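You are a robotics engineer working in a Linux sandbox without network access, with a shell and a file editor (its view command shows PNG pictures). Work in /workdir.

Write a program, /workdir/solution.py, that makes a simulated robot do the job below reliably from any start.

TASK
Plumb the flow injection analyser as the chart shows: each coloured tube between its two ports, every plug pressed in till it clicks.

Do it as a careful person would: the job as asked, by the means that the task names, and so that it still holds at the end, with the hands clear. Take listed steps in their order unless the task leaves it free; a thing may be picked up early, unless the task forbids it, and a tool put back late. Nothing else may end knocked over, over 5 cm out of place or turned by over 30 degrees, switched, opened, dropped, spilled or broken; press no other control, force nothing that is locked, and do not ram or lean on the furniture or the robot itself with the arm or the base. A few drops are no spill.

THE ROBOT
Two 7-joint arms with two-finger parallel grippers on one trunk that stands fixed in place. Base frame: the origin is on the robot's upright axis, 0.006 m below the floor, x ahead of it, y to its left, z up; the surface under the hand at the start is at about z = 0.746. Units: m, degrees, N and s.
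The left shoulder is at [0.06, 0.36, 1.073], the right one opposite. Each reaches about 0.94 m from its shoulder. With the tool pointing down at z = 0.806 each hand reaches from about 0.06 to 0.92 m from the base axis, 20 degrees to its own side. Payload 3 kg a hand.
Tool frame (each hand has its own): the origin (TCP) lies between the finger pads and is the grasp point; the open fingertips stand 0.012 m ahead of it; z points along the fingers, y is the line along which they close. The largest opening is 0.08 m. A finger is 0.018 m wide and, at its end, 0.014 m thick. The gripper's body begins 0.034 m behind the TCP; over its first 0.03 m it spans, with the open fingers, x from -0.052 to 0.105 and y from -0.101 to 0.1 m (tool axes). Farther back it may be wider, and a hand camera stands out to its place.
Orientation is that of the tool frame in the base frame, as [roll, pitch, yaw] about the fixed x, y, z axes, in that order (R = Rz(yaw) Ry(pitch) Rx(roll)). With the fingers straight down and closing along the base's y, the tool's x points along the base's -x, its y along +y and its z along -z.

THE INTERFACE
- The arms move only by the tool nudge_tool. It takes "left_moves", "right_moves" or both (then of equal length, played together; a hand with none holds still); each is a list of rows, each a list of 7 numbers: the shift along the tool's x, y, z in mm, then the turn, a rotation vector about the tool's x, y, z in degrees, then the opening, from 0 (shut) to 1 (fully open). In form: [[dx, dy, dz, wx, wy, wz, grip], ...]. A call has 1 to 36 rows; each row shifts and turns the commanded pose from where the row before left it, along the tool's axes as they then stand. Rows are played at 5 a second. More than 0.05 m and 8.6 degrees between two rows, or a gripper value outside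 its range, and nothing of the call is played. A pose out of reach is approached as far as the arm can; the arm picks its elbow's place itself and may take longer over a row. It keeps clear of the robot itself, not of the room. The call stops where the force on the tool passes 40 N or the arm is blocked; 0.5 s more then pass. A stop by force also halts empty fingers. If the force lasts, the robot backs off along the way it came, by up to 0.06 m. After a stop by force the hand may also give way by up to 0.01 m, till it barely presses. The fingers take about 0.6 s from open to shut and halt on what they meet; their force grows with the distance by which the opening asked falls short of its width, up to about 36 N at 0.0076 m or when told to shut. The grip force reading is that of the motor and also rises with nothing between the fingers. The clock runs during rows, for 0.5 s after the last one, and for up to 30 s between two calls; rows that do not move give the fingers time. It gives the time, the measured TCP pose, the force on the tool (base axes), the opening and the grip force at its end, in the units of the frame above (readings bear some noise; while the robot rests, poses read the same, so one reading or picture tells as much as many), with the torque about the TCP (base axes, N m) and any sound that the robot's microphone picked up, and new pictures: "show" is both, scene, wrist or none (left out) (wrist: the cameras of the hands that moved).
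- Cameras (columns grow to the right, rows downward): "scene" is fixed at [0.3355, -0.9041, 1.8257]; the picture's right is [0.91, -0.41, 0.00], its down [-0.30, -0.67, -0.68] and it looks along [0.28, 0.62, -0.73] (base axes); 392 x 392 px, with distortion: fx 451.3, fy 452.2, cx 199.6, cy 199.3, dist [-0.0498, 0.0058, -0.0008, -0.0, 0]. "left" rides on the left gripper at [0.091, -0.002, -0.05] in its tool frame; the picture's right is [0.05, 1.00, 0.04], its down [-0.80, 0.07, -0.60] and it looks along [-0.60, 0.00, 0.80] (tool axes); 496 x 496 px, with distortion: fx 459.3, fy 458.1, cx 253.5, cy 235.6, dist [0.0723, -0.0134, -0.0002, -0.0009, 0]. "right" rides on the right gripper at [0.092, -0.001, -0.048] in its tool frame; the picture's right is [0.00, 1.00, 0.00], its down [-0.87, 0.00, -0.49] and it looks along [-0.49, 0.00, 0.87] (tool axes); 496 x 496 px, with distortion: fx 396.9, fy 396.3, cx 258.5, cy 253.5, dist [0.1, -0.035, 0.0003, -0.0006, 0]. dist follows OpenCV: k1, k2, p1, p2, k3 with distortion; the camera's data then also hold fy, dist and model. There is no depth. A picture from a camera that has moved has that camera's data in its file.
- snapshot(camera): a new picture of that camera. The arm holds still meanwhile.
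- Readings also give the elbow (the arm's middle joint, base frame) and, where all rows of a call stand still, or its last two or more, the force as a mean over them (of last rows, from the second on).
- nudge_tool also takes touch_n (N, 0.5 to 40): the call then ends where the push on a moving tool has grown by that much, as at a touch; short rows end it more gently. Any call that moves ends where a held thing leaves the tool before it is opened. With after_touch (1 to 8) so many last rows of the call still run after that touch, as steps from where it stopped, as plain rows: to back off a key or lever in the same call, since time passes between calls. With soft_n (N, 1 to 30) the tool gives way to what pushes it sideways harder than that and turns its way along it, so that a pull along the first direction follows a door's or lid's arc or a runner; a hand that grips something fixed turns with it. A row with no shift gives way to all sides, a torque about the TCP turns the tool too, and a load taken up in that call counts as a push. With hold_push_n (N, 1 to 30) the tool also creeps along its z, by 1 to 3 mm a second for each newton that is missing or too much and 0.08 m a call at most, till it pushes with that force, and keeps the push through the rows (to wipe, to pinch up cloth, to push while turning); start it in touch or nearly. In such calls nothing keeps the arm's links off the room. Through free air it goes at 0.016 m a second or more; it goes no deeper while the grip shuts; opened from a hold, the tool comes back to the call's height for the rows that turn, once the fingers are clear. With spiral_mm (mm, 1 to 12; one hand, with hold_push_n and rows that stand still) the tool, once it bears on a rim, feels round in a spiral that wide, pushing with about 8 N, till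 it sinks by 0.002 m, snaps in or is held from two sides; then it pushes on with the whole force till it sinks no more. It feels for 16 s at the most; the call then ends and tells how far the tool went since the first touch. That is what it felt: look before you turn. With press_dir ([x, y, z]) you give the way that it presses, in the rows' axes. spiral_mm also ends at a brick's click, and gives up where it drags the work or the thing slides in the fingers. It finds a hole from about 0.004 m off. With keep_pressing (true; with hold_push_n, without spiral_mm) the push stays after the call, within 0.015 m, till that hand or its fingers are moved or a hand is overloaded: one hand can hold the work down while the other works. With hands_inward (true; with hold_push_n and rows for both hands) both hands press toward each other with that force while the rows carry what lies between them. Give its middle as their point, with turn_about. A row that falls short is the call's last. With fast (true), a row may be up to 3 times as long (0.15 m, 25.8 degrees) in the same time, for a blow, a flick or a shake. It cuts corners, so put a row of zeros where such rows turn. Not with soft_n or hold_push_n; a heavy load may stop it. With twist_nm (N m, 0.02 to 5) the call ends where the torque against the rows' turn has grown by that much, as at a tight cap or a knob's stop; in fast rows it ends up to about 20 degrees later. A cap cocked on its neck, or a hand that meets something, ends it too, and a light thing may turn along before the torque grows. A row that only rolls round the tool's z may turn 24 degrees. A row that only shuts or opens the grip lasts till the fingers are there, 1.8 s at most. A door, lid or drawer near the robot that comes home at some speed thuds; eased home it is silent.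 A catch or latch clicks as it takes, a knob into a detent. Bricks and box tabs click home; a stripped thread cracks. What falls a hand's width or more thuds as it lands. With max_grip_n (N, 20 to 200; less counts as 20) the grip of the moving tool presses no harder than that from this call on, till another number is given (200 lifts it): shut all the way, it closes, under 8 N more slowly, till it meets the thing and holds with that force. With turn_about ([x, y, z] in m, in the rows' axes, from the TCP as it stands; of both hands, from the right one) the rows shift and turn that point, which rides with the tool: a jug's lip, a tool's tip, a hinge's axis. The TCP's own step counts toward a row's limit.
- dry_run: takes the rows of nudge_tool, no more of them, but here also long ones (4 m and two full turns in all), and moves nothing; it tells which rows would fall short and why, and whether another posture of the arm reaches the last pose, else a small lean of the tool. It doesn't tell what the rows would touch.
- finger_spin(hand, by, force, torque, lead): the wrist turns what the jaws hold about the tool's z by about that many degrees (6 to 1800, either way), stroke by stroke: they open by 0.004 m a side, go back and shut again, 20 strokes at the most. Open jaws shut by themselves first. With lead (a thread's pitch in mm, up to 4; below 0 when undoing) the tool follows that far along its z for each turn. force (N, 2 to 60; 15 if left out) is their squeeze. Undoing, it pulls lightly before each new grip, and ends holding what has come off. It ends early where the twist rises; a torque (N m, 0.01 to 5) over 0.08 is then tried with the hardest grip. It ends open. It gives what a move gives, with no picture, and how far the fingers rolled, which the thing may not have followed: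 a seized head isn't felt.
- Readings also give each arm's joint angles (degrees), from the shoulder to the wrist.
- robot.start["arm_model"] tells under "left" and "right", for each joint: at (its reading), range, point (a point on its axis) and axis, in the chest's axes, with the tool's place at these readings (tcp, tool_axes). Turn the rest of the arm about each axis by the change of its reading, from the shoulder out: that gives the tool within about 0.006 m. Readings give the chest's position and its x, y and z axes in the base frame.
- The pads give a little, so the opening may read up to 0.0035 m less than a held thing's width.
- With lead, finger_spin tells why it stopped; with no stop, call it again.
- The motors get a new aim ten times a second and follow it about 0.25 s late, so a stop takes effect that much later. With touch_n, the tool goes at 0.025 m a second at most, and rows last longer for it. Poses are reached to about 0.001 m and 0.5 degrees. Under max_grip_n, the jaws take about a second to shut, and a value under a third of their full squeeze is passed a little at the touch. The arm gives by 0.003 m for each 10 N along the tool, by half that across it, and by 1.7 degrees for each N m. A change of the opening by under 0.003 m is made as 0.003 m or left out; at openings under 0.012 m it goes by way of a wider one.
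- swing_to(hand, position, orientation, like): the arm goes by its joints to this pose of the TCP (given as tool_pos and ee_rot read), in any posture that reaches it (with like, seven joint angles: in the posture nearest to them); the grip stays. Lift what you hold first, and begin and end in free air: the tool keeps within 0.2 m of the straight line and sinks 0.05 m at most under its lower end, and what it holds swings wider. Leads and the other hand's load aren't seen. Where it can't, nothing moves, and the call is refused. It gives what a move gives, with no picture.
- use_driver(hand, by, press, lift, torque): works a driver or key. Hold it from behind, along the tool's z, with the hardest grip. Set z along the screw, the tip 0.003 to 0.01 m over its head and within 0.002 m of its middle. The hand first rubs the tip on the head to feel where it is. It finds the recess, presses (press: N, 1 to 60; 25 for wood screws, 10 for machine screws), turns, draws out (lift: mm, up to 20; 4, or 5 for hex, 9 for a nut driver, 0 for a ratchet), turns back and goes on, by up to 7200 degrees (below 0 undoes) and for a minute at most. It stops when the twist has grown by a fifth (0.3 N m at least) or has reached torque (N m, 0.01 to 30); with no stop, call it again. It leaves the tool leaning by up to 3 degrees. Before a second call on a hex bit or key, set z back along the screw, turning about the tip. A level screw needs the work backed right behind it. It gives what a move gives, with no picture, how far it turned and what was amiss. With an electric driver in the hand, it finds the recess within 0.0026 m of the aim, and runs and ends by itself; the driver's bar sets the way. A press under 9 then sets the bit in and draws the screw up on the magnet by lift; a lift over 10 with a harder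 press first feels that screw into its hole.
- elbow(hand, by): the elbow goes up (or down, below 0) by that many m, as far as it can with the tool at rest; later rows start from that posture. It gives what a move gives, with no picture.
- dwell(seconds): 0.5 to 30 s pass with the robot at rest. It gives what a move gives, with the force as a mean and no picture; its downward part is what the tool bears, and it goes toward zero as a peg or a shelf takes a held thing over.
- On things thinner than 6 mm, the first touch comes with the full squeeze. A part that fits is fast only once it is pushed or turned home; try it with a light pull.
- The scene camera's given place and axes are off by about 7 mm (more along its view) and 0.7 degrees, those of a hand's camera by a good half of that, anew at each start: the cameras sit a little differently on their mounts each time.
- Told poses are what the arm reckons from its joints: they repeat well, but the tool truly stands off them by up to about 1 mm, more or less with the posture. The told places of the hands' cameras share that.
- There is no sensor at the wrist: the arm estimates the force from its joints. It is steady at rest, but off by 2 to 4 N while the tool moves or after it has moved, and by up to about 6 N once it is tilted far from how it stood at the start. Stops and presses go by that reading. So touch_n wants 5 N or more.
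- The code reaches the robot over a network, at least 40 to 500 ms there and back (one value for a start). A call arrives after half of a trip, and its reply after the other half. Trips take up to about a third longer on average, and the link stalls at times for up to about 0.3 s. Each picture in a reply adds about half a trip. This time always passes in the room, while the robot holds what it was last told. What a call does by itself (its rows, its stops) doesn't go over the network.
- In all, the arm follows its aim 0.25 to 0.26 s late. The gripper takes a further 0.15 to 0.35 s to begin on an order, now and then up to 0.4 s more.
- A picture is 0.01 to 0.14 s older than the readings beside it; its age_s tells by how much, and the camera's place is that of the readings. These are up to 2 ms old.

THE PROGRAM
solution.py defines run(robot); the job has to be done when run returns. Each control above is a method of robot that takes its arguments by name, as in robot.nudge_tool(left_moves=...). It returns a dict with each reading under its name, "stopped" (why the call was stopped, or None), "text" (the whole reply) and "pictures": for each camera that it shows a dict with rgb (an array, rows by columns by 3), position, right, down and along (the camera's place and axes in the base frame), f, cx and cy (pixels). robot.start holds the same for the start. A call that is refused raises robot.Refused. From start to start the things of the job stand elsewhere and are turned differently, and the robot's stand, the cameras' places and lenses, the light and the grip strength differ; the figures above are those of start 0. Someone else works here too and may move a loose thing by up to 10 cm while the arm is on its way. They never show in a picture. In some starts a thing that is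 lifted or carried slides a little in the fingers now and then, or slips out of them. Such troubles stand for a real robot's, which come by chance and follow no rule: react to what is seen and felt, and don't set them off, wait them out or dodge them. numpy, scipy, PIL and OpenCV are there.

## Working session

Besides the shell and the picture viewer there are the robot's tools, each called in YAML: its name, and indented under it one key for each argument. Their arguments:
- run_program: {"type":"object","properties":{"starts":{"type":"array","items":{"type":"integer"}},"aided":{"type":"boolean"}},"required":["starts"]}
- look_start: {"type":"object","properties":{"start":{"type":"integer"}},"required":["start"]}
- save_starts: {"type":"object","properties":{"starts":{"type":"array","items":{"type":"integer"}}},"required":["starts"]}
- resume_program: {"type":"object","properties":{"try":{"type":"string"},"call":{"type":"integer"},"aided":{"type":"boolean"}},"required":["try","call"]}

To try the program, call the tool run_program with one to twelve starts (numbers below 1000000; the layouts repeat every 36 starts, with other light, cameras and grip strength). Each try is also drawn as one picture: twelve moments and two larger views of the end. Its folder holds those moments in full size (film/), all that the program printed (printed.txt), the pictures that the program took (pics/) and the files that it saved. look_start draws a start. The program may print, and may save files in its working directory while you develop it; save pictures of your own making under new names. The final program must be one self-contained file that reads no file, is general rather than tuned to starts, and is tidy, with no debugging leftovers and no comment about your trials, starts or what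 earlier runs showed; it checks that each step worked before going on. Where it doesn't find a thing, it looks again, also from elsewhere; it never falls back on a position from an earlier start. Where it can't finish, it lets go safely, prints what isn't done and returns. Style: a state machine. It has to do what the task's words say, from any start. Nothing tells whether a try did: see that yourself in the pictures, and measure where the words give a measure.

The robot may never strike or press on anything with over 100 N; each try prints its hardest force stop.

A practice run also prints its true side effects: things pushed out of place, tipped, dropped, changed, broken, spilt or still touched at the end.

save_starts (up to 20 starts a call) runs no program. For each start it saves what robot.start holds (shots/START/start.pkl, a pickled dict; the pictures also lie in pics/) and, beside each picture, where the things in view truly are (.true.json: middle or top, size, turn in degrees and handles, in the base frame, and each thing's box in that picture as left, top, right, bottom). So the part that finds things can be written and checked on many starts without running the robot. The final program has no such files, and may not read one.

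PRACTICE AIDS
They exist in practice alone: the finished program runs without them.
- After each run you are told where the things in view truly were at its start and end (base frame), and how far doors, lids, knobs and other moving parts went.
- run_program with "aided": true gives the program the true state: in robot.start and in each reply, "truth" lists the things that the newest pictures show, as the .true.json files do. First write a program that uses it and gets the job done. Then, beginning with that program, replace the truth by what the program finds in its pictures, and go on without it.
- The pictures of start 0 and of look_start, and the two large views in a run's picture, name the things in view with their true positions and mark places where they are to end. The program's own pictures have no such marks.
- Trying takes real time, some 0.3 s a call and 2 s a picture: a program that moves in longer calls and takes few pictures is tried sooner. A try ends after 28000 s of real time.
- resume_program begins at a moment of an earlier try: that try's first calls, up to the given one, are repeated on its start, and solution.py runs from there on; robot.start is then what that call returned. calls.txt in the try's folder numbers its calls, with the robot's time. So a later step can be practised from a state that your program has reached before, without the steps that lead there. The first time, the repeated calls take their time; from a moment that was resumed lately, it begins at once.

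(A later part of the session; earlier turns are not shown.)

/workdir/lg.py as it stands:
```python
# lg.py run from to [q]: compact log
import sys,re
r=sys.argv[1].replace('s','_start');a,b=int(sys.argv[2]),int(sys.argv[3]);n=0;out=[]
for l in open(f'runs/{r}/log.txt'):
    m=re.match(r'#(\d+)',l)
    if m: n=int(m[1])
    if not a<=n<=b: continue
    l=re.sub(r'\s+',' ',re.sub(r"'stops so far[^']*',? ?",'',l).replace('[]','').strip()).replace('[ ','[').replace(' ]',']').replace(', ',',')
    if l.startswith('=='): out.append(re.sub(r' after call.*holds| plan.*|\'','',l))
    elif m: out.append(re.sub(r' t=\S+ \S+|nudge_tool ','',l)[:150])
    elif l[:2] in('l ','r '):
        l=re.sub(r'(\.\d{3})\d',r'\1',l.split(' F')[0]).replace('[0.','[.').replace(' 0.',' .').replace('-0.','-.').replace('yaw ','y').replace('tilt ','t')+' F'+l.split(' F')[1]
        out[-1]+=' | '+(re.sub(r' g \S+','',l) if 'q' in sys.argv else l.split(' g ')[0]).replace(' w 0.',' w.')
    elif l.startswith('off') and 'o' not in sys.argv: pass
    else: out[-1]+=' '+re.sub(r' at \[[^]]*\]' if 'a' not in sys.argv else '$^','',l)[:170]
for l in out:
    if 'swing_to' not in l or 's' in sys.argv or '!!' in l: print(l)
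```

```bash
cd /workdir && cat src/i_job.py | sed -n 1,420p
```

```text
# ---------------------------------------------------------------- the job

IN_FINGERS = ((0.002, 0.0006, 0.002, 6, 1.5), (0.0035, 0.001, 0.0045, 20, 2.5))  # as gripped, and if it has slid
ON_TABLE = ((0.0015, 0.002, 0.002, 6, 6), (0.007, 0.004, 0.004, 25, 8))  # lying flat, and if it is propped up
HOVER = 0.012  # the tip's height over the port while it is looked at
SETBACKS_A_TUBE, ROUNDS, TRIES_A_STEP, TRIES_A_PORT, STROKES_A_PORT = 12, 4, 3, 4, 6
TIME_LIMIT = 6000.0  # seconds, after which no further tube is begun
LIGHT_PUSH, CATCH_PUSH, FULL_PUSH = 11.0, 17.0, 31.0  # newtons
DEEP = 0.005  # a tip this far in has passed its port's catch
PICK_OPENING = 0.025
SOLES = np.array([[(x, y * way, 7) for x in range(-9, 10, 3) for y in range(11, 29, 3)]
                  for way in (-1, 1)]) / 1000  # what the fingertips cover at that opening
OUTWARD_GIVE = 0.29  # an arm that is pushed up also gives away from its shoulder, by this share

# Ways out of a tube's loop: the pull allowed, the fitter's step along its x and y, and the helper's swing.
SIDESTEPS = ((8, 0.035, 0, 12), (9, 0, 0, -25), (10, 0.01, 0.025, 30), (11, 0.01, -0.025, -35),
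             (13, -0.03, 0, 30), (16, 0, 0, 0))


class Job:
    """The state machine. Each state is a method that gives the next one."""

    def __init__(self, robot):
        self.rig = Rig(robot)
        self.panel = None
        self.palettes, self.links, self.lying, self.decoys, self.fumbles = {}, {}, {}, [], []
        self.queue, self.progress = [], {}
        self.colour, self.plans, self.plan = None, {}, None
        self.holds, self.seated, self.seat = {}, [], None
        self.setbacks, self.streaks, self.misses, self.strokes = [], Counter(), 0, []

    def run(self):
        state = self.survey
        while state is not None:
            state = self.step(state)

    def step(self, state):
        name, pops = state.__name__, self.rig.pops
        self.rig.whim = 1.5 * self.setbacks.count(name)
        try:
            following = state()
            self.streaks[name] = 0
        except (Setback, ValueError) as setback:  # the latter from a fit that has nothing to go by
            print(f"{self.colour or 'analyser'}, {name}: {setback}")
            self.setbacks.append(name)
            self.streaks[name] += 1
            following = self.take_stock
        if self.rig.pops > pops and len(self.seated) == 1 and state != self.draw_back:
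            self.seated.clear()
            following = self.take_stock
        return following if following is None or len(self.setbacks) < 2 * SETBACKS_A_TUBE else self.finish

    # ------------------------------------------------------------ helpers

    def cruise(self):
        """A height at which a hanging tube passes over everything."""
        return self.rig.floor + 0.37

    def rest(self, hand):
        return Pose(np.array([0.5, 0.36 * SIDE[hand], self.cruise()]), fingers_down(-40 * SIDE[hand]))

    def witness(self, view, colour=None, kind=Witness):
        return kind(view, self.palettes[view.hand], colour or self.colour, self.panel.scale)

    def held_plug(self, hand):
        return self.rig.pose(hand).then(self.holds[hand].grip.inverse())

    def grips(self, hand, hold):
        """Whether the jaws stand as they should with this hold."""
        if hold.kind == "tube":
            return 0.0003 < self.rig.width(hand) < 0.006
        return -0.0035 < self.rig.width(hand) - 2 * BODY_RADIUS * self.panel.scale < 0.002

    def check_grips(self):
        if not all(self.grips(hand, hold) for hand, hold in self.holds.items()):
            raise Setback("the tube has slipped")

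    def measure_grip(self, hand, views, slack=0.0007, kinds=(Witness,)):
        """Finds the plug in this hand's fingers anew, with whichever kind of witness suits each view."""
        self.check_grips()
        guess = self.held_plug(hand)
        juries = itertools.product(*([self.witness(view, kind=kind) for kind in kinds] for view in views))
        fit = max((locate(witnesses, guess, IN_FINGERS, slack) for witnesses in juries),
                  key=lambda fit: fit.score - angle_between(fit.plug.R[:, 2], guess.R[:, 2]) / 200)
        if fit.score < 0.3:
            raise Setback("the plug doesn't show in the fingers")
        self.holds[hand] = self.holds[hand]._replace(grip=fit.plug.inverse().then(self.rig.pose(hand)))

    def close_on(self, hand, hold):
        self.rig.jaws(hand, SHUT)
        if not self.grips(hand, hold):
            raise Setback(f"the jaws closed to {1000 * self.rig.width(hand):.1f} mm")
        self.holds[hand] = hold

    def let_go(self, hand, opening):
        self.holds.pop(hand, None)
        self.rig.jaws(hand, opening)

    def withdraw(self, hand):
        """Opens a hand and draws it back from whatever it is near, if there is room for that."""
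        rig = self.rig
        self.let_go(hand, max(rig.asked[hand], WIDE))
        pose = rig.pose(hand)
        if pose.p[2] < rig.floor + 0.15 or norm(pose.p - rig.pose(OTHER[hand]).p) < 0.25:
            with contextlib.suppress(Setback):
                rig.go(*({hand: pose.backed(back).shifted([0, aside * SIDE[hand], up])} for back, aside, up in
                         ((0.08, 0, 0), (0.05, 0.03, 0), (0, 0, 0.08), (0.03, 0, 0), (0, 0.06, 0.03))))

    def carry(self, goals, vias=None):
        """Travels with a tube that is fast at both ends, neither pulling it taut nor winding it round the fingers."""
        rig, plan = self.rig, self.plan
        tether = min(TETHER, *(hold.hang - 0.03 for hold in self.holds.values()))

        def excess(poses):
            ends = [poses[hand].then(hold.grip.inverse()).p for hand, hold in self.holds.items()]
            ends += [self.planner.seated(port, 0).p for port in self.seated]
            wound = 0.0
            if plan.fitter in self.holds and self.holds[plan.fitter].kind == "rear":
                x, y, _ = max(poses[plan.fitter].into(ends), key=norm)
                wound = x - 0.3 * abs(y) - 0.015
            return np.array([norm(ends[0] - ends[-1]) - tether, wound])

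        now = rig.stance().poses
        most = np.max([(0.0, 0.0), excess(now), excess({**now, **goals})], axis=0) + 0.006
        rig.travel(goals, vias=vias, allowed=lambda poses: all(excess(poses) < most))
        self.check_grips()

    def view_of(self, hand, target, yaw, lean, distance):
        """Takes the camera to look at a target, as near to this way as is easy; the other hand rests."""
        rig, other = self.rig, OTHER[hand]
        options = [(abs(off) / 60 + abs(more) / 20, rig.aimed(hand, target, yaw + off, lean + more, distance))
                   for off in (0, -25, 25, -50, 50, -90, 90, -135, 135, 180) for more in (0, -15, 15)]
        pose = rig.cheapest(options, lambda pose: rig.strain({hand: pose, other: self.rest(other)}))[1]
        if pose is None:
            raise Setback("no place to look from")
        rig.asked[hand] = FULL_OPENING
        rig.travel({hand: pose, other: self.rest(other)}, rig.floor + 0.2)
        return rig.look(hand)

    def overviews(self, x, y, lean, distance):
        """Both cameras look at their own side of the table."""
        rig = self.rig
        rig.asked = dict.fromkeys(HANDS, FULL_OPENING)
        rig.travel({hand: rig.aimed(hand, [x, y * SIDE[hand], rig.floor], 0, lean, distance) for hand in HANDS})
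        return [rig.look(hand) for hand in HANDS]

    def lying_plugs(self, witness, decoys=()):
        screens = [thing for name, thing in self.rig.room.items() if name not in (*HANDS, "housing")]
        return find_lying(witness, self.panel, screens, decoys)

    def note_lying(self, views):
        """Notes where the tubes that are still to be fitted lie in these views."""
        for colour in self.unfinished():
            found = max((self.lying_plugs(self.witness(view, colour), self.decoys) for view in views),
                        key=lambda fits: sum(fit.score - SURE for fit in fits))
            if found:
                self.lying[colour] = np.mean([fit.plug.backed(0.02).p for fit in found], axis=0)

    def unfinished(self):
        return [colour for colour in COLOURS if len(self.progress.get(colour, ())) < 2]

    def free_ports(self):
        return [port for port in PORTS if not any(port in seated for seated in self.progress.values())]

    def plugged_places(self):
        return np.reshape([self.panel.port(port) for port in PORTS if port not in self.free_ports()], (-1, 3))

    @property
    def planner(self):
        return Planner(self.rig, self.panel, self.plugged_places())

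    def set_panel(self, panel):
        self.panel, self.rig.floor = panel, panel.table
        self.rig.room.update(analyser_parts(panel))

    def follow_panel(self, view):
        """The analyser is light and may slide, so its place is taken anew from this view."""
        self.set_panel(track(view, self.panel, self.free_ports()))

    # ------------------------------------------------------------ looking round

    def survey(self):
        """Finds the analyser and sets the cameras right on its ports."""
        rig = self.rig
        views = self.overviews(0.66, 0.27 - 0.03 * (len(self.setbacks) % 4), 20, 0.6)
        panel = find_panel(views, rig.floor + PANEL_HEIGHT)
        if panel is None:
            views.append(self.view_of(HANDS[len(self.setbacks) % 2], [0.66, 0.0, rig.floor], 0, 20, 0.55))
            panel = find_panel(views[-1:], rig.floor + PANEL_HEIGHT) or find_panel(views, rig.floor + PANEL_HEIGHT)
        if panel is None:
            raise Setback("the analyser doesn't show")
        for hand in HANDS:
            for yaw, lean, distance in ((0, 15, 0.36), (-85, 40, 0.3), (-165, 15, 0.3)):
                views.append(self.view_of(hand, panel.pose.p, yaw * SIDE[hand], lean, distance))
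        for _ in range(2):
            panel, fixes, miss = calibrate(views, panel)
        if miss > 0.5:
            raise Setback("the views of the ports disagree")
        for view in views:
            view.correct(fixes[view.hand])
        rig.fixes = fixes
        self.set_panel(panel)
        self.palettes = {hand: Palette([view for view in views if view.hand == hand], panel) for hand in HANDS}
        return self.study_chart

    def study_chart(self):
        """Reads which ports each tube joins, and sees what stands beside the chart."""
        for hand, aside in itertools.product(HANDS[::-1], (0.0, -0.13, 0.13)):
            target = [0.97, self.panel.pose.p[1] + aside, self.panel.table + 0.13]
            view = self.view_of(hand, target, -12 * SIDE[hand], 45, 0.62)
            chart = read_chart(view, self.palettes[hand], self.panel)
            if chart is not None:
                break
        else:
            raise Setback("the chart can't be read")
        links, pose, half = chart
        room = self.rig.room
        room["chart"] = Body.block(pose, -half - 0.01, half + 0.01)
        known = [thing for name, thing in room.items() if name not in HANDS]
        room.update({view.hand: find_standing(view, self.panel.table, known)
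                     for view in self.overviews(0.98, 0.43, 38, 0.7)})
        self.links = links
        self.queue = ROUNDS * sorted(links, key=lambda colour: np.dot(np.sum(links[colour], axis=0), [1, 0.1]))
        return self.next_tube

    def search(self):
        """Looks all over the table for the tube."""
        places = [(0.66, 0.27, 20, 0.6), (0.48, 0.2, 5, 0.5), (0.6, 0.48, 15, 0.55), (0.82, 0.22, 28, 0.55)]
        for place in np.roll(places, -len(self.setbacks), axis=0):
            self.note_lying(self.overviews(*place))
            if self.colour in self.lying:
                return self.pick
        raise Setback("the tube doesn't show anywhere")

    def inspect(self):
        """Looks whether a port that had its plug stands empty again."""
        self.colour, self.seated = None, []
        views = [self.view_of(hand, self.panel.pose.out([0, 0.05 * SIDE[hand], 0]), yaw * SIDE[hand], lean, 0.38)
                 for hand in HANDS for yaw, lean in ((0, 35), (-80, 30))]
        for seated in self.progress.values():
            seated[:] = [port for port in seated
                         if sum(shows_empty(view, self.panel.port(port), self.panel.scale) for view in views) < 2]
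        return self.next_tube if self.waiting() else self.finish

    # ------------------------------------------------------------ choosing the next step

    def waiting(self):
        return [colour for colour in self.queue if colour in self.unfinished() and self.rig.reply["time"] < TIME_LIMIT]

    def next_tube(self):
        self.setbacks, self.streaks, self.decoys, self.fumbles, self.plan = [], Counter(), [], [], None
        if not self.waiting():
            return self.inspect
        self.colour = self.waiting()[0]
        self.queue.remove(self.colour)
        self.seated = self.progress.setdefault(self.colour, [])
        self.plans = {hand: self.planner.link(hand, self.links[self.colour]) for hand in HANDS}
        if all(plan.seats is None for plan in self.plans.values()):
            print(f"{self.colour}: its ports are out of reach")
            return self.next_tube
        return self.choose

    def rear_slant(self, hold, plan):
        """The slant, as near to the planned one as can be, at which the fitter gets at a plug held like this."""
        offered = slant_of(hold.grip)
        return float(np.clip(plan.seats[len(self.seated)].slant, offered - 42, offered - 5))

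    def can_offer(self, hand, hold, plan):
        """Whether this hold lets the plan's fitter take the plug from behind."""
        off = abs(self.rear_slant(hold, plan) - plan.seats[len(self.seated)].slant)
        return hand == plan.helper and hold.kind == "front" and off < (20 if self.seated else 2.5)

    def best_plan(self, hand, hold):
        """The plan with the least cost, counting how often the tube would have to change hands."""
        def cost(plan):
            if plan.seats is None or self.can_offer(hand, hold, plan):
                return plan.cost
            return plan.cost + (1.5 if hand == plan.fitter else 3.0)

        plan = min(self.plans.values(), key=cost)
        return plan._replace(cost=cost(plan))

    def choose(self):
        """The next step, from what is seated and what the hands hold."""
        self.check_grips()
        if len(self.seated) == 2:
            return self.next_tube
        if len(self.setbacks) >= SETBACKS_A_TUBE:
            return self.put_down if self.holds else self.next_tube
        if not self.holds:
            return self.unplug if self.seated else self.pick if self.colour in self.lying else self.search
        hand, hold = next(iter(self.holds.items()))
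        if self.plan is None:
            self.plan = self.best_plan(hand, hold)
        ready = hand == self.plan.fitter and hold.kind == "rear"
        if len(self.holds) == 2:
            return self.bring_first if ready else self.change_hands
        if self.can_offer(hand, hold, self.plan):
            return self.hand_over
        if self.seated:
            return self.bring_second if ready else self.put_down
        return self.catch

    def take_stock(self):
        """After a setback: feels what the hands still hold. A step that keeps failing gets a fresh grip."""
        rig = self.rig
        rig.call("dwell", seconds=1.0)
        for hand in sorted(HANDS, key=rig.width):
            if hand in self.holds and self.grips(hand, self.holds[hand]):
                continue
            if list(self.holds) == [hand] and self.grips(hand, self.holds[hand]._replace(kind="tube")):
                self.holds[hand] = self.holds[hand]._replace(kind="tube")
            else:
                self.withdraw(hand)
        if not self.links:
            return self.survey if self.panel is None else self.study_chart
        if self.colour is None:
            return self.inspect
        lowest = min((rig.pose(hand).p[2] for hand in self.holds), default=np.inf)
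        if lowest < self.panel.z + 0.12 and not self.seated:
            with contextlib.suppress(Setback):
                rig.go({hand: rig.pose(hand).shifted(0.12 * UP) for hand in HANDS})
        if self.holds and max(self.streaks.values()) >= TRIES_A_STEP:
            self.streaks.clear()
            return self.put_down
        return self.choose

    # ------------------------------------------------------------ taking a tube up

    def grasps(self, witness, plugs):
        """Ways to take the lying tube, each as (cost, (what is gripped, hold))."""
        scale = self.panel.scale
        for plug in plugs:
            plug = levelled(plug)
            for slant, skew in itertools.product((10, 5, 0), (0, -15, 15)):
                hold = Hold("front", front_grip(slant, scale), TUBE_LENGTH)
                yield (10 - slant) / 15 + abs(skew) / 25, (plug.turned(EX, skew), hold)
            places = [(0.8, plug, "body", 0.006, TUBE_LENGTH)]
            places += [(2.5 + count / 25, place, "tube", 0.01, TUBE_LENGTH - 0.005 * (count + 2))
                       for count, place in enumerate(trace_tube(witness, plug, 0.1))][3::2]
            for (cost, place, kind, depth, hang), slant, way, skew in itertools.product(
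                    places, (0, 10, -15, 20, -30, -42), (0, 180), (0, -18, 18, -36, 36)):
                grip = Pose(np.zeros(3), turn(EX, way)).then(cross_grip(0.0, slant, depth))
                cost += (slant / 25) ** 2 + way / 360 + (skew / 22) ** (2 if kind == "tube" else 4)
                yield cost, (place.turned(EX, skew), Hold(kind, grip, hang))

    def landing(self, place, hold):
        """The tool's pose for a grasp, with the fingertips just on what the thing lies on."""
        tool = place.then(hold.grip)
        ground = max(self.panel.z if self.panel.covers(place.p) else self.panel.table, place.p[2] - 0.014)
        lowest = tool.out([[-0.009, 0, FINGERTIP], [0.009, 0, FINGERTIP]])[:, 2].min()
        return tool.backed((lowest - ground) / tool.R[2, 2])

    def clutter(self, witness):
        """A picture that is bright where this view shows a tube, a plug or a plug's white tip."""
        palette, rgb = self.palettes[witness.view.hand], witness.rgb
        around = cv2.medianBlur(rgb.mean(-1).astype(np.uint8), 25) + np.float32(1)
        tips = ndimage.maximum_filter(np.clip((rgb.mean(-1) / around - 1.3) / 0.2, 0, 1), 5)
        return np.max([tips, *(palette.likeness(rgb, colour, 0.65 * np.median(rgb)) for colour in COLOURS)], axis=0)

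    def best_grasp(self, witness, plugs):
        """A grasp with room for the fingers and the palm, away from where a grasp has just failed."""
        rig, hand, clutter = self.rig, witness.view.hand, self.clutter(witness)
        balls = [(*place + up * UP, BODY_RADIUS) for place in self.plugged_places() for up in (0.007, 0.015, 0.023)]
        # Of a lying plug only the core counts, as it rolls aside from a graze.
        balls = np.array(balls + [(*plug.backed(along).p, 0.002) for plug in plugs for along in (-0.008, 0.008)])

        def strain(option):
            tool = self.landing(*option)
            covered = witness.view.sample(tool.out(SOLES), clutter).mean(1)
            cost = np.sum(5 * covered + 40 * covered ** 3)
            cost += 3 * sum(norm(tool.p - fumble) < 0.01 for fumble in self.fumbles)
            cost += 20 * (arm_body(rig.chains[hand], rig.joints(hand), tool, PICK_OPENING).clearance(balls) < 0.003)
            return cost + rig.strain({hand: tool}, PICK_OPENING)

        options = [(cost + self.best_plan(hand, grasp[1]).cost, grasp) for cost, grasp in self.grasps(witness, plugs)]
        grasp = rig.cheapest(options, strain)[1]
        if grasp is None:
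            raise Setback("the tube can't be reached")
        return grasp

    def pick(self):
        """Takes the tube off the table, by the front of a plug if that can be done."""
        rig, place = self.rig, self.lying.pop(self.colour)
        hand = "left" if place[1] > 0 else "right"
        outward = bearing(place - rig.chains[hand].points[0])
        far = self.witness(self.view_of(hand, place, outward - 100 * SIDE[hand], 18, 0.32))
        plugs = [fit.plug for fit in self.lying_plugs(far)]
        if not plugs:
            self.decoys = [*self.decoys[-2:], place]
            raise Setback("the tube isn't where it seemed to lie")
        self.lying[self.colour] = plugs[0].backed(0.02).p
        place, hold = self.best_grasp(far, plugs)
        rig.asked[hand] = PICK_OPENING
        rig.travel({hand: self.landing(place, hold).shifted(0.045 * UP)}, rig.floor + 0.19)
        near = self.witness(rig.look(hand))
        plug = min(plugs, key=lambda plug: norm(plug.p - place.p))
        if hold.kind == "tube":
            across = place.out(np.outer(np.linspace(-0.005, 0.005, 11), EY))
            there = near.view.sample(across[None], near.image)[..., 0].max() > 0.4
        else:
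            fit = locate([near, far], plug, ON_TABLE, 0.0007)
            there = fit.scores[0] > SURE
            place, plug = levelled(fit.plug).then(levelled(plug).inverse().then(place)), fit.plug
        if not there:
            raise Setback("the tube has been moved")
        tool = self.landing(place, hold)
        self.fumbles.append(tool.p)
        rig.move(hand, tool.shifted(0.004 * UP), touch_n=12)
        if rig.shift(hand, tool.p - 0.003 * UP - rig.pose(hand).p, CREEP, touch_n=6):
            rig.shift(hand, 0.0003 * UP, CREEP)
        if hold.kind != "tube":
            place = place.turned(EY, np.degrees(np.arcsin(plug.R[2, 2])))
            grip = place.inverse().then(rig.pose(hand))
            hold = hold._replace(grip=Pose(grip.p * [1, 0, 1], grip.R))
        self.close_on(hand, hold)
        self.plan, self.fumbles = None, []
        del self.lying[self.colour]
        rig.move(hand, tool.shifted(0.02 * UP))
        over = Pose(np.mean([plug.p for plug in plugs], axis=0) - 0.04 * heading(outward), tool.R)
```

```bash
cd /workdir && cat src/i_job.py | sed -n 420,810p
```

```text
        over = Pose(np.mean([plug.p for plug in plugs], axis=0) - 0.04 * heading(outward), tool.R)
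        stops = rig.chains[hand].way(over.at_height(rig.floor + 0.25), self.rest(hand), np.linspace(0, 1, 9))
        rig.travel(rig.cheapest(enumerate({hand: stop} for stop in stops), rig.strain)[1])
        return self.choose

    # ------------------------------------------------------------ from hand to hand

    def catch(self):
        """The free hand takes the hanging plug by its front; a tube that has kept a bend is turned to suit."""
        rig = self.rig
        (holder, hold), = self.holds.items()
        catcher, side = OTHER[holder], SIDE[holder]
        toward_camera = outlet(hold)[0] > 0
        R = fingers_down(50 * side, -20) if toward_camera else fingers_down(-90 * side, -5)
        top = Pose(self.planner.clearing + [0.02, 0.0, 0.11], R)
        under = top.out([0.04 if toward_camera else -0.03, 0, 0]) - hold.hang * UP
        slant = SPREAD_APART + (max(self.plan.seats[int(hold.kind == "rear")].slant, 0)
                                if catcher == self.plan.helper else 0)
        grip = front_grip(slant, self.panel.scale)
        aside, ready = (Pose(under, fingers_down(yaw * side)).then(grip) for yaw in (115, 85))
        rig.asked[catcher] = 0.04
        rig.travel({holder: top, catcher: aside.backed(0.13)}, self.cruise() - 0.08)
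        witnesses = [self.witness(rig.look(catcher), kind=AirWitness)]
        rig.travel({catcher: ready.backed(0.12)})
        witnesses.insert(0, self.witness(rig.look(catcher), kind=AirWitness))
        fit = find_hanging(witnesses, top.p, hold.hang)
        if fit is None:
            raise Setback("no plug hangs from the hand")
        plug, skew, poses = self.plan_catch(holder, fit.plug, ready, grip)
        rig.travel({**poses, catcher: poses[catcher].backed(0.1)})
        plug = self.sight_hanging(catcher, poses[catcher].backed(0.04), plug)
        rig.move(catcher, plug.turned(EX, skew).then(grip))
        self.close_on(catcher, Hold("front", grip, TUBE_LENGTH))
        return self.choose

    def plan_catch(self, holder, hanging, ready, grip):
        """Where the holder best brings the hanging plug, the grip's skew, and both hands' poses then."""
        rig, catcher, top = self.rig, OTHER[holder], self.rig.pose(holder)
        easy = heading(100 * SIDE[holder]) + (ready.R[2, 2] - 0.5) * UP
        options = []
        for spin, roll, part in itertools.product(range(-180, 180, 30), range(-90, 91, 15), (0, 1)):
            motion = Pose(top.p, turn(UP, spin)).then(Pose(-top.p, np.eye(3)))
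            motion = motion.shifted(part * (ready.p + 0.02 * UP - motion.out(hanging.p)))
            plug = motion.then(hanging)
            plug = Pose(plug.p, frame(plug.R[:, 2], -ready.R[:, 2])).turned(UP, roll)
            for skew in (0, -12, 12):
                tool = plug.turned(EX, skew).then(grip)
                cost = abs(spin) / 50 + abs(skew) / 30 + part / 2 + norm(ready.step_to(tool)[3:]) / 40
                if tool.R[2, 2] < ready.R[2, 2] + 0.15 and angle_between(tool.R[:, 2], easy) < 50:
                    options.append((cost, (plug, skew, {holder: motion.then(top), catcher: tool})))
        best = rig.cheapest(options, lambda option: max(
            rig.strain({**option[2], catcher: option[2][catcher].backed(back)}) for back in (0.0, 0.1)))[1]
        if best is None:
            raise Setback("the hanging plug can't be reached")
        return best

    def sight_hanging(self, hand, near, guess):
        """The hanging plug's pose, seen from beside this pose and from it; the views agree once it hangs still."""
        for _ in range(3):
            witnesses = []
            for asides in ((0.045, -0.045, 0.0), (0.0,)):
                self.rig.go(*({hand: near.shifted(aside * SIDE[hand] * near.R[:, 1])} for aside in asides))
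                witnesses.insert(0, self.witness(self.rig.look(hand), kind=AirWitness))
            fit = fit_plug(witnesses, guess, SWUNG, 4)
            if fit.scores[0] > SURE and min(fit.scores) > max(fit.scores) - 0.3:
                if way_round(witnesses, fit.plug) < BACK_TO_FRONT:
                    raise Setback("the plug hangs the other way round")
                return sharpen(witnesses, fit.plug, 0.0007)
        raise Setback("the hanging plug has swung away")

    def side_by_side(self, holder, wanted):
        """Stops that bring the hand that caught the lower plug round to these poses, shifted into the clearing."""
        rig, catcher = self.rig, OTHER[holder]
        place = self.planner.clearing - 0.04 * UP - 0.06 * SIDE[holder] * EY
        goals = {hand: pose.shifted(place - wanted[catcher].p) for hand, pose in wanted.items()}
        drop = rig.pose(holder).p[2] - rig.pose(catcher).p[2]
        if drop < 0.08:
            return [rig.stance().poses, goals]
        halfway = {hand: rig.chains[hand].way(rig.pose(hand), pose, 0.5)[0] for hand, pose in goals.items()}
        aside = unit((wanted[catcher].p - wanted[holder].p) * [1, 1, 0]) - 0.5 * UP
        halfway[catcher] = Pose(halfway[holder].p + min(0.62 * self.holds[holder].hang, 0.12) * aside,
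                                halfway[catcher].R)
        return [halfway, goals]

    def change_hands(self):
        """The hand that caught the lower plug lifts it, and the first hand lets its end down."""
        rig = self.rig
        (holder, hold), (catcher, _) = self.holds.items()
        side, options = SIDE[holder], []
        apart, rise = (np.interp(hold.hang, (0.1, 0.2), ends) for ends in ((0.075, 0.115), (-0.025, 0.04)))
        for spin, lower in itertools.product(range(-150, 151, 30), (0.0, 0.025)):
            wanted = {holder: Pose(np.zeros(3), turn(UP, spin) @ rig.pose(holder).R),
                      catcher: Pose(np.array([0.0, -apart * side, rise - lower]), fingers_down(75 * side, 60))}
            astray = angle_between(wanted[holder].out(outlet(hold)), -side * EY)
            options.append((abs(spin) / 80 + (astray / 60) ** 2 + 20 * lower, self.side_by_side(holder, wanted)))
        stops = rig.cheapest(options, lambda stops: rig.strain(stops[-1], 0.04))[1]
        if stops is None:
            raise Setback("the hands can't stand side by side")
        self.carry(stops[-1], stops[:-1])
        self.let_go(holder, 0.04)
        rig.travel({holder: rig.pose(holder).shifted([0, 0.1 * side, 0.07]),
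                    catcher: rig.pose(catcher).at_height(self.cruise())})
        return self.choose

    def hand_over(self):
        """The helper offers its plug, and the fitter takes it from behind."""
        rig, plan = self.rig, self.plan
        fitter, helper = plan.fitter, plan.helper
        slant = self.rear_slant(self.holds[helper], plan)
        meeting = self.planner.meeting(fitter, self.holds[helper].grip, slant, *self.seated)[1]
        if meeting is None:
            raise Setback("the hands can't meet")
        plug, offering = meeting
        grip = rear_grip(slant)
        rig.asked[fitter] = WIDE
        goals = {fitter: plug.then(grip).backed(RUN_UP), helper: offering}
        if self.seated:
            self.carry(goals)
        else:
            rig.travel(goals, self.cruise())
        far = rig.look(fitter)
        tool = self.sight_offered([far], plug).then(grip)
        # Coming in from above, the palm lays the tube down on the side away from the camera.
        rig.go(*({fitter: tool.backed(0.1).shifted(above * tool.R[:, 0])} for above in (0.08, 0.05, 0.025, 0.0)))
        rig.go(*({fitter: tool.backed(back)} for back in (0.025, 0.04, 0.06)), pace=0.012)
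        tool = self.sight_offered([rig.look(fitter), far], plug).then(grip)
        *aside, behind = tool.into(rig.pose(fitter).p)
        if norm(aside) > -0.15 * behind:
            rig.move(fitter, tool.backed(-0.8 * behind))
        rig.go(*({fitter: tool.backed(short)} for short in np.arange(0, 0.006, 0.0007)), pace=SLOW)
        self.close_on(fitter, Hold("rear", grip.backed(-tool.into(rig.pose(fitter).p)[2]), 0.18))
        self.let_go(helper, WIDE)
        rig.move(helper, rig.pose(helper).backed(0.03).shifted(0.03 * plug.R[:, 2]), STEADY)
        return self.choose

    def sight_offered(self, views, planned):
        """The offered plug's pose, if it is near enough to the planned one."""
        kinds = (Witness, GlossWitness) if self.colour == "black" else (Witness,)
        self.measure_grip(self.plan.helper, views, kinds=kinds)
        held = self.held_plug(self.plan.helper)
        if angle_between(held.R[:, 2], planned.R[:, 2]) > 12:
            raise Setback("the plug has turned in the fingers")
        if way_round([self.witness(view) for view in views], held) < BACK_TO_FRONT:
            raise Setback("the plug is held back to front")
        return Pose(held.p, frame(held.R[:, 2], planned.R[:, 0]))

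    # ------------------------------------------------------------ at the ports

    def pressing(self, seat):
        """The fitter's pose when the plug, as it lies in the fingers, is home."""
        return self.planner.seated(seat.port, seat.yaw).then(self.holds[self.plan.fitter].grip)

    def over_port(self, height):
        """The fitter's pose that holds its plug upright with the tip this high over its port."""
        return self.pressing(self.seat).shifted((height + TIP_LENGTH * self.panel.scale) * UP)

    def tip_to_port(self):
        tip = self.held_plug(self.plan.fitter).backed(-(BODY_HALF + TIP_LENGTH) * self.panel.scale)
        return self.panel.port(self.seat.port) - tip.p

    def take_seat(self, helping):
        """Fixes how the fitter stands over its next port; gives what `helping` finds for the helper then."""
        rig, fitter, planned = self.rig, self.plan.fitter, self.plan.seats[len(self.seated)]
        found = {}

        def strain(seat):
            cost = rig.strain({fitter: self.pressing(seat)})
            if cost < np.inf:
                more, found[seat] = helping(self.pressing(seat))
                cost += max(more - 1.0, 0.0)
            return cost

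        options = [(abs(off) / 40, planned._replace(yaw=planned.yaw + off)) for off in range(-60, 61, 15)]
        self.seat = rig.cheapest(options, strain)[1]
        if self.seat is None:
            raise Setback("the port can't be reached with this grip")
        return found[self.seat]

    def come_down(self, helper_pose):
        """From high over the port, both hands go down to where the port now is."""
        rig, plan = self.rig, self.plan
        was = self.panel.port(self.seat.port)
        self.follow_panel(rig.look(plan.fitter))
        moved = self.panel.port(self.seat.port) - was
        if norm(moved) > 0.015:
            return self.choose
        self.carry({plan.fitter: self.over_port(0.05), plan.helper: helper_pose.shifted(moved + 0.038 * UP)})
        rig.go({plan.fitter: self.over_port(HOVER), plan.helper: helper_pose.shifted(moved)}, pace=SLOW)
        return self.line_up

    def bring_first(self):
        """Both hands carry the tube to its first port."""
        plan = self.plan
        first, second = plan.seats
        _, waiting = self.take_seat(functools.partial(
            self.planner.meeting, plan.fitter, self.holds[plan.helper].grip, second.slant, first.port))
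        high = {plan.fitter: self.over_port(HOVER + 0.12), plan.helper: waiting.shifted(0.12 * UP)}
        self.carry(high, self.side_by_side(plan.fitter, high))
        return self.come_down(waiting)

    def bring_second(self):
        """The fitter carries the free plug round the seated one to its port, and the helper goes to watch."""
        rig, plan = self.rig, self.plan
        watching = self.take_seat(functools.partial(self.planner.lookout, plan.fitter))
        first, second = self.panel.port(self.seated[0]), self.panel.port(self.seat.port)
        rise = np.sqrt(max(TETHER ** 2 - norm(second - first) ** 2, 0))
        high = self.over_port(np.clip(rise, 0.05, 0.11))
        aside = watching.shifted([0, -0.08 * SIDE[plan.fitter], 0.06])
        chain, start = rig.chains[plan.fitter], rig.pose(plan.fitter)
        parts = np.linspace(0, 1, int(abs(chain.yaw(high) - chain.yaw(start)) / 80) + 3)[1:-1]
        orbit = [Pose(first - 0.04 * heading(chain.yaw(pose)) + 0.14 * UP, pose.R)
                 for pose in chain.way(start, high, parts)]
        self.carry({plan.fitter: high, plan.helper: aside}, [{plan.fitter: pose, plan.helper: aside} for pose in orbit])
        return self.come_down(watching)

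    def line_up(self):
        """Both cameras see the plug and the ports together; the plug is set upright at its port's mouth."""
        rig, plan = self.rig, self.plan
        views = [rig.look(plan.fitter), rig.look(plan.helper)]
        for view in views[::-1]:
            self.follow_panel(view)
        place = self.panel.port(self.seat.port)
        ports = sorted(self.free_ports(), key=lambda port: norm(self.panel.port(port) - place))
        anchored = [anchor(view, self.panel, ports) for view in views]
        self.measure_grip(plan.fitter, views, 0.0003 if all(anchored) else 0.0007)
        for colour in set(TINTS) - set(self.unfinished()):
            away = find_crossing([self.witness(view, colour) for view in views], place, self.held_plug(plan.fitter))
            if away is not None and len(self.strokes) < STROKES_A_PORT:
                self.strokes.append(away)
                return self.brush
        rig.move(plan.fitter, self.over_port(0.006), 0.003)
        for gain in (0.7, 0.5, 0.4, 0.4, 0.3):
            rig.shift(plan.fitter, self.tip_to_port() * [gain, gain, 0] - CREEP * UP, SLOW)
        return self.press

    def brush(self):
        """Another tube lies over the port: the plug comes down beside it and pushes it away."""
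        rig, plan = self.rig, self.plan
        place, waiting = self.panel.port(self.seat.port), rig.pose(plan.helper)
        plugs = self.plugged_places()
        away = heading(self.strokes[-1] + (0, 180, 45, -45)[(len(self.strokes) - 1) % 4])
        for reach, height in ((0.0, 0.05), (-0.016, 0.05), (-0.016, 0.001), (0.03, 0.001), (0.0, 0.005)):
            shifts = [shift for shift in np.linspace(reach * away, 0, 9) if all(norm(plugs - place - shift) > 0.03)]
            poses = {plan.fitter: self.over_port(height), plan.helper: waiting.shifted(max(height - HOVER, 0) * UP)}
            rig.go(*({hand: pose.shifted(shift) for hand, pose in poses.items()} for shift in shifts), pace=SLOW)
        return self.line_up

    def press(self):
        """Presses straight down till the plug clicks, or gives up if it stands on the rim or on a tube."""
        rig, hand = self.rig, self.plan.fitter
        clicks, past_catch = rig.clicks, False
        if self.misses >= 2:
            rig.shift(hand, -0.005 * UP, CREEP, touch_n=6)
            down = -UP @ rig.pose(hand).R
            rig.play({hand: [np.zeros(6)] * 3}, hold_push_n=9, spiral_mm=self.misses, press_dir=down.tolist())
        start = aim = last = rig.pose(hand).p
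        inward = unit((rig.chains[hand].points[0] - start) * [1, 1, 0])
        for _ in range(20):
            depth, push, gain = self.tip_to_port()[2], rig.force(hand)[2], last[2] - rig.pose(hand).p[2]
            most = FULL_PUSH if depth > 0.0012 else LIGHT_PUSH + 3 * self.misses
            if rig.clicks > clicks or push > most or past_catch and gain < 0.0009:
                break
            past_catch, last = push > CATCH_PUSH and depth > DEEP and gain > 0.0014, rig.pose(hand).p
            give = last[2] - aim[2]
            step = 0.001 if give < 0.001 else 0.0025
            ahead = start + inward * OUTWARD_GIVE * (give + 0.5 * step) * (give >= 0.001)
            ahead[2] = aim[2] - step
            aim = rig.pose(hand).p if rig.shift(hand, ahead - aim, 0.0013) else ahead
        rig.shift(hand, np.append(start[:2], rig.pose(hand).p[2]) - aim, 0.003)
        return self.release if rig.clicks > clicks else self.draw_back

    def draw_back(self):
        """No click came: the plug is lifted off for another try. If it was well in, a tube lies under it."""
        rig, hand = self.rig, self.plan.fitter
        blocked = self.tip_to_port()[2] > DEEP
        rig.shift(hand, 0.025 * UP, 0.003)
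        self.misses = (self.misses + 1) % TRIES_A_PORT
        if not self.misses:
            raise Setback("the plug doesn't go in")
        rig.move(hand, self.over_port(HOVER))
        if blocked and len(self.strokes) < STROKES_A_PORT:
            self.strokes.append(90.0 * self.misses)
            return self.brush
        return self.line_up

    def release(self):
        rig, hand = self.rig, self.plan.fitter
        self.seated.append(self.seat.port)
        self.misses, self.strokes = 0, []
        self.let_go(hand, AJAR)
        rig.shift(hand, 0.024 * UP, SLOW)
        rig.jaws(hand, 0.04)
        return self.rise

    def rise(self):
        """The fitter goes up gently. If a tube holds it, it sinks, narrows its jaws and steps aside.

        The tube in hand may hang over the fitter's cable box, so the helper then swings its end past that box.
        """
        rig, hand = self.rig, self.plan.fitter
        start, waiting = rig.pose(hand), rig.pose(self.plan.helper)
        behind = wrap(bearing(-start.R[:, 0]) - bearing(waiting.p - start.p))
        for pull, x, y, past in SIDESTEPS:
            with contextlib.suppress(Setback):
                rig.go(*({hand: rig.pose(hand).at_height(start.p[2] + lift)} for lift in (0.11, 0.07, 0.03, 0.0)),
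                       touch_n=pull)
                return self.choose
            low = start.at_height(max(start.p[2], rig.pose(hand).p[2] - 0.025))
            rig.shift(hand, (low.p[2] - rig.pose(hand).p[2]) * UP, 0.003)
            rig.jaws(hand, 0.014)
            swing, parts = behind + past * np.copysign(1, behind), (1, 0.75, 0.5)
            orbit = [Pose(start.p + turn(UP, part * swing) @ (waiting.p - start.p), waiting.R) for part in parts]
            for choices in ([{helper: pose} for helper in self.holds for pose in orbit],
                            [{hand: low.shifted(part * start.R @ [x, y, 0])} for part in parts]):
                with contextlib.suppress(Setback):
                    rig.go(*choices, touch_n=6)
        raise Setback("the hand is caught")

    # ------------------------------------------------------------ going back a step, and the end

    def unplug(self):
        """The tube's other end is loose, so the seated plug is drawn out to begin anew with it in hand."""
        self.plan = self.plan or min(self.plans.values(), key=lambda plan: plan.cost)
        rig, hand, port = self.rig, self.plan.fitter, self.seated[0]
        witness = self.witness(self.view_of(hand, self.panel.port(port), 0, 5, 0.3))
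        self.follow_panel(witness.view)
        yaws = range(0, 360, 15)
        rays = np.array([[radius * heading(yaw) + (0.03 + radius) * UP for radius in (0.012, 0.016, 0.02)]
                         for yaw in yaws])
        tube = witness.view.sample(self.panel.port(port) + rays, witness.image)[..., 0].mean(1)
        facing = yaws[tube.argmax()]
        seat = min((self.planner.seat(hand, port, facing + way) for way in (0, 180)), key=lambda pair: pair[0])[1]
        if seat is None:
            raise Setback("the seated plug can't be reached")
        grip = rear_grip(seat.slant)
        tool = self.planner.seated(port, seat.yaw).then(grip)
        rig.asked[hand] = 0.026
        rig.travel({hand: tool.shifted(0.1 * UP)}, rig.floor + 0.2)
        rig.move(hand, tool.shifted(0.02 * UP))
        rig.shift(hand, tool.p - rig.pose(hand).p, 0.002, touch_n=12)
        if self.setbacks.count("unplug") > 1:
            self.seated.clear()
        self.close_on(hand, Hold("rear" if abs(wrap(seat.yaw - facing)) < 50 else "body", grip, 0.18))
        self.seated.clear()
        rig.shift(hand, 0.03 * UP, 0.003)
        rig.move(hand, tool.shifted(0.12 * UP), STEADY)
        return self.choose

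    def put_down(self):
        """Lays the held end down: on a free part of the table, or close by if the other end is seated."""
        rig = self.rig
        if len(self.holds) == 2:
            return self.change_hands
        hand, = self.holds
        if self.seated:
            with contextlib.suppress(Setback):
                rig.go(*({hand: rig.pose(hand).at_height(self.panel.z + height)} for height in (0.05, 0.07, 0.1)),
                       pace=SLOW)
        else:
            taken = np.array([*self.lying.values(), *map(self.panel.port, PORTS)])
            spots = level_grid((0.54, 0.72), (0.2, 0.45), rig.floor + 0.04, 0.04).reshape(-1, 3) * [1, SIDE[hand], 1]
            spot = Pose(spots[cdist(spots, taken).min(1).argmax()], fingers_down(-90 * SIDE[hand]))
            along = 0.08 * SIDE[hand] * EY
            rig.travel({hand: spot.shifted(0.23 * UP - along), OTHER[hand]: self.rest(OTHER[hand])}, self.cruise())
            rig.move(hand, spot.shifted(along), STEADY)
            self.lying[self.colour] = spot.p - 0.035 * UP
        self.withdraw(hand)
        return self.choose

    def finish(self):
        """Lets go, takes the hands clear and tells what is left undone."""
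        rig = self.rig
        with contextlib.suppress(Setback):
            if len(self.holds) == 2:
                self.withdraw(self.plan.helper)
            if self.holds:
                self.put_down()
        for hand in HANDS:
            with contextlib.suppress(Setback):
                self.withdraw(hand)
        with contextlib.suppress(Setback):
            rig.travel({hand: self.rest(hand) for hand in HANDS}, rig.floor + 0.25)
        missing = self.unfinished()
        print("not plumbed: " + ", ".join(missing) if missing else "all tubes are plumbed")


def run(robot):
    Job(robot).run()
```

```bash
cd /workdir && python lg.py 028s66 50 135 | cut -c1-220 | head -120
```

```text
#50 7 | r [.780 -.366 .801] y-33 t.1 F[0.5,0.7,0.6] w.0254
#51 look right
#52 6 {'touch_n': 12} | r [.781 -.367 .762] y-33 t.4 F[0.5,0.2,1.4] w.0254
#53 8 {'touch_n': 6} ["stopped in row 7 (right hand): the force on the tool changed by as much as was asked; the commanded pose now lies on the row's  | r [.780 -.367 .758] y-33 t.5 F[0.4,0.8,2.7] w.0254
#54 1 | r [.780 -.367 .759] y-33 t.5 F[0.5,0.9,2.5] w.0254
#55 1 | r [.780 -.367 .758] y-33 t.5 F[0.3,1.2,1.8] w.0024
#56 3 | r [.780 -.367 .776] y-33 t.0 F[0.0,-0.3,-0.9] w.0023
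#57 9 | r [.778 -.345 .995] y-32 t.4 F[-0.6,-1.3,-0.8] w.0023
== blue catch {right: (tube,[10.0,0.0,-0.0],0)}
#58 4 | l [.499 .359 1.114] y-40 t.3 F[-1.9,-1.5,-2.4] w.04 | r [.778 -.345 1.034] y-32 t.4 F[-0.2,0.7,-0.3] w.0023
#59 23 | l [.605 .149 1.034] y-115 t102.1 F[-2.9,-1.4,-2.0] w.04 | r [.549 -.001 1.235] y90 t5.1 F[0.3,-1.2,0.4] w.0023
#61 4 | l [.605 .149 1.031] y-115 t102.1 F[-1.1,-0.9,-1.9] w.04 | r [.549 . 1.234] y90 t5.1 F[-0.1,-0.6,0.6] w.0023
#62 look left
#63 7 | l [.539 .151 1.033] y-85 t101.8 F[-1.0,-2.4,-2.0] w.04
#64 look left fit4 hang v[64,62] 0.86 [0.79 0.96] d=[0. 0. 0.] lean=[-0. 0.] tilt 36.0 TRUE err [0.8 3.8 -3.5] tilt 34
#65 8 | l [.530 .107 1.206] y-86 t66.1 F[-0.4,-1.2,-0.7] w.04 | r [.550 . 1.234] y90 t5.1 F[0.5,0.9,0.1] w.0023
#66 8 | l [.580 .056 1.181] y-85 t65.9 F[-2.5,-2.1,-2.3] w.04
#67 look left
#68 6 | l [.535 .052 1.181] y-85 t66.1 F[-0.9,-2.3,-1.3] w.04
#69 look left fit5 swung v[69,67] 0.87 [0.91 0.84] d=[-0.4 -1.1 -5.2] lean=[-0.7 2.2] tilt 35.4 TRUE err [0.1 0.3 -0.5] tilt 34
#70 6 | l [.538 .011 1.170] y-87 t67.7 F[-0.3,-2.2,-1.1] w.04
#71 1 | l [.538 .011 1.170] y-87 t67.7 F[-0.9,-2.4,-1.3] w.0119
== blue change_hands {right: (tube,[10.0,0.0,-0.0],0),left: (front,[4.9,0.0,13.9],12)}
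#72 4 | l [.545 .037 1.180] y-87 t67.7 F[-0.7,-3.4,-0.1] w.0119 | r [.553 .011 1.250] y90 t5.1 F[0.0,0.6,-0.9] w.0023
#75 8 ['stopped in row 8 (left hand): the held thing left the tool; the commanded pose is now the measured one'] | l [.53 .060 1.084] y-75 t60.2 F[-1.6,-2.9,-1.3] w.0 | r [.529 -.039 1.070] y90 t5.1 F[0.2,-0.4,-0.3] w.00
== blue take_stock {right: (tube,[10.0,0.0,-0.0],0),left: (front,[4.9,0.0,13.9],12)}
#76 dwell 0 {'seconds': 1.0}
#77 1 | l [.53 .060 1.084] y-75 t60.1 F[-1.4,-2.6,-2.1] w.03
#78 8 | l [.512 .127 1.124] y-75 t60.1 F[-1.8,-4.0,-1.7] w.03
== blue catch {right: (tube,[10.0,0.0,-0.0],0)}
#79 11 | l [.605 .150 1.034] y-115 t102.1 F[-2.1,-2.9,-2.4] w.04 | r [.549 -.000 1.233] y90 t5.2 F[0.0,-1.6,0.4] w.0023
#80 look left
#81 7 | l [.539 .150 1.033] y-85 t102.0 F[-1.1,-4.7,-1.3] w.04
#82 look left fit6 hang v[82,80] 0.83 [0.82 0.86] d=[0. 0. 0.] lean=[-0. 0.] tilt 36.8 TRUE err [-0. 3.1 -2.6] tilt 40
#83 8 | l [.525 .131 1.208] y-90 t67.1 F[-1.0,-5.5,0.9] w.04 | r [.549 -.000 1.233] y90 t5.1 F[0.0,0.2,0.3] w.0023
#84 8 | l [.580 .083 1.195] y-90 t67.4 F[-1.3,-1.8,0.4] w.04
#85 look left
#86 6 | l [.537 .077 1.185] y-90 t66.8 F[-0.2,-4.3,0.5] w.04
#87 look left fit7 swung v[87,85] 0.81 [0.82 0.8] d=[-0.7 -0.1 -3.1] lean=[4.2 -1.8] tilt 40.3 TRUE err [-0.4 0.8 -0.5] tilt 40
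#88 6 | l [.543 .039 1.174] y-88 t63.1 F[0.1,-1.5,-1.2] w.04
#89 1 | l [.543 .039 1.174] y-88 t63.1 F[0.0,-1.4,-1.2] w.0116
== blue change_hands {right: (tube,[10.0,0.0,-0.0],0),left: (front,[4.9,0.0,13.9],12)}
#90 4 | l [.532 .033 1.179] y-88 t60.6 F[-2.4,-10.6,6.0] w.0115 | r [.530 -.017 1.234] y90 t4.8 F[0.2,9.0,-5.5] w.0023
#93 8 ['stopped in row 8 (left hand): the held thing left the tool; the commanded pose is now the measured one'] | l [.530 .061 1.089] y-76 t60.1 F[-2.8,-1.7,0.0] w.0 | r [.530 -.039 1.080] y90 t5.0 F[0.9,-0.5,0.6] w.002
== blue take_stock {right: (tube,[10.0,0.0,-0.0],0),left: (front,[4.9,0.0,13.9],12)}
#94 dwell 0 {'seconds': 1.0}
#95 1 | l [.530 .060 1.089] y-76 t60.0 F[-2.2,-2.0,-0.7] w.03
#96 8 | l [.512 .128 1.129] y-76 t60.0 F[0.2,-1.5,-0.9] w.03
== blue catch {right: (tube,[10.0,0.0,-0.0],0)}
#97 11 | l [.606 .149 1.035] y-115 t102.0 F[-3.3,-3.1,-0.5] w.04 | r [.55 -.000 1.235] y90 t4.9 F[-0.2,0.1,-0.5] w.0023
#99 4 | l [.605 .149 1.031] y-115 t101.9 F[-3.3,-3.6,-0.2] w.04 | r [.550 .000 1.234] y90 t4.9 F[0.8,0.7,1.0] w.0023
#100 look left
#101 7 | l [.539 .152 1.032] y-85 t102.4 F[0.2,-4.4,-1.9] w.04
#102 look left fit8 hang v[102,100] 0.88 [0.89 0.89] d=[0. 0. 0.] lean=[-0. 0.] tilt 35.5 TRUE err [0.3 2.4 -1.7] tilt 33
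#103 8 | l [.535 .143 1.224] y-90 t67.8 F[-1.7,-2.5,-1.3] w.04 | r [.550 .000 1.234] y90 t4.9 F[0.9,0.0,0.2] w.0023
#105 8 | l [.59 .095 1.209] y-90 t67.9 F[-2.3,-3.1,-0.9] w.04
#106 look left
#107 6 | l [.546 .089 1.201] y-90 t68.0 F[-1.5,-2.9,-1.6] w.04
#108 look left fit9 swung v[108,106] 0.65 [0.67 0.63] d=[0.5 -0.5 -3.7] lean=[-5.8 -0.] tilt 29.9 TRUE err [-0.6 0.5 0.4] tilt 33
#109 6 | l [.552 .051 1.189] y-89 t70.4 F[-1.3,-1.9,0.8] w.04
#110 1 | l [.552 .051 1.189] y-89 t70.5 F[-1.4,-2.1,0.9] w.0121
== blue change_hands {right: (tube,[10.0,0.0,-0.0],0),left: (front,[4.9,0.0,13.9],12)}
#111 8 ['stopped in row 8 (left hand): the held thing left the tool; the commanded pose is now the measured one'] | l [.529 .059 1.084] y-75 t60.1 F[-0.3,-3.5,1.9] w.0 | r [.530 -.040 1.072] y90 t4.9 F[0.4,0.8,0.0] w.002
== blue take_stock {right: (tube,[10.0,0.0,-0.0],0),left: (front,[4.9,0.0,13.9],12)}
#112 dwell 0 {'seconds': 1.0}
#113 1 | l [.529 .059 1.084] y-75 t60.1 F[-1.0,-2.4,1.4] w.03
#114 8 | l [.511 .127 1.124] y-75 t60.1 F[-3.0,-3.0,-0.8] w.03
== blue put_down {right: (tube,[10.0,0.0,-0.0],0)}
#115 5 | l [.511 .127 1.124] y-75 t60.1 F[-2.9,-2.9,-0.8] w.03 | r [.529 -.040 1.114] y90 t4.9 F[0.9,-0.2,-0.2] w.0023
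#116 13 | l [.499 .360 1.115] y-40 t.2 F[-2.0,-2.3,-1.9] w.03 | r [.539 -.360 1.115] y90 t.1 F[0.8,0.4,0.5] w.0023
#118 6 | l [.499 .360 1.114] y-40 t.2 F[-2.3,-2.2,-1.5] w.03 | r [.539 -.359 1.015] y90 t.1 F[0.5,0.6,0.8] w.0023
#119 19 | r [.540 -.52 .785] y90 t.1 F[0.4,0.7,1.0] w.0023
#120 1 | r [.54 -.520 .785] y90 t.1 F[0.2,0.5,1.1] w.0303
#121 8 | r [.540 -.519 .865] y90 t.1 F[-0.1,0.4,0.1] w.0303
== blue pick {}
#122 5 | l [.500 .360 1.114] y-40 t.2 F[-3.0,-0.7,-2.2] w.03 | r [.540 -.519 .944] y90 t.4 F[-0.8,-1.1,-0.6] w.0795
#123 5 | l [.499 .358 1.115] y-40 t.2 F[-1.8,-0.5,-1.1] w.03 | r [.554 -.464 .986] y91 t13.3 F[0.8,-0.9,0.8] w.0795
#124 look right fit10 lying v[124] 0.93 [0.68] d=[0. 0. 0.] lean=[0. 0.] tilt 82.0 TRUE err [-1.2 0.8 -2.7] tilt 70 fit11 lying v[124] 0.75 [0.64] d=[0. 0. 0.] lean=[0. 0.] tilt 84.6 TRUE err [-1.6 1.6 -0.7] tilt 79
#125 23 | r [.536 -.465 .934] y-63 t15.0 F[-0.5,1.3,0.1] w.025
#126 7 | r [.534 -.466 .803] y-63 t15.2 F[-0.1,0.5,0.3] w.025
#127 look right fit12 locate v[127,124] 0.74 [0.79 0.75] d=[3.5 0. -1.4] lean=[-11.3 0.2] tilt 70.6 TRUE err [-0.7 0. 0.7] tilt 70
#128 6 {'touch_n': 12} | r [.534 -.466 .763] y-63 t14.8 F[1.1,0.8,1.1] w.025
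#129 7 {'touch_n': 6} ["stopped in row 7 (right hand): the force on the tool changed by as much as was asked; the commanded pose now lies on the row's | r [.535 -.465 .758] y-63 t14.8 F[0.3,0.2,0.1] w.025
#130 1 | r [.535 -.465 .758] y-63 t14.8 F[0.4,0.1,0.2] w.025
#131 1 | r [.535 -.465 .758] y-63 t14.8 F[0.2,0.1,0.1] w.0121
#132 3 | r [.535 -.465 .778] y-63 t14.8 F[0.9,2.0,0.6] w.0121
#133 9 | r [.500 -.469 .995] y-63 t15.4 F[0.4,1.4,-0.3] w.012
== blue catch {right: (body,[2.5,0.0,-1.8],-34)}
#135 4 | l [.499 .358 1.115] y-40 t.2 F[-1.8,-0.9,-1.9] w.04 | r [.500 -.468 1.035] y-63 t15.4 F[0.2,0.7,0.4] w.012
```

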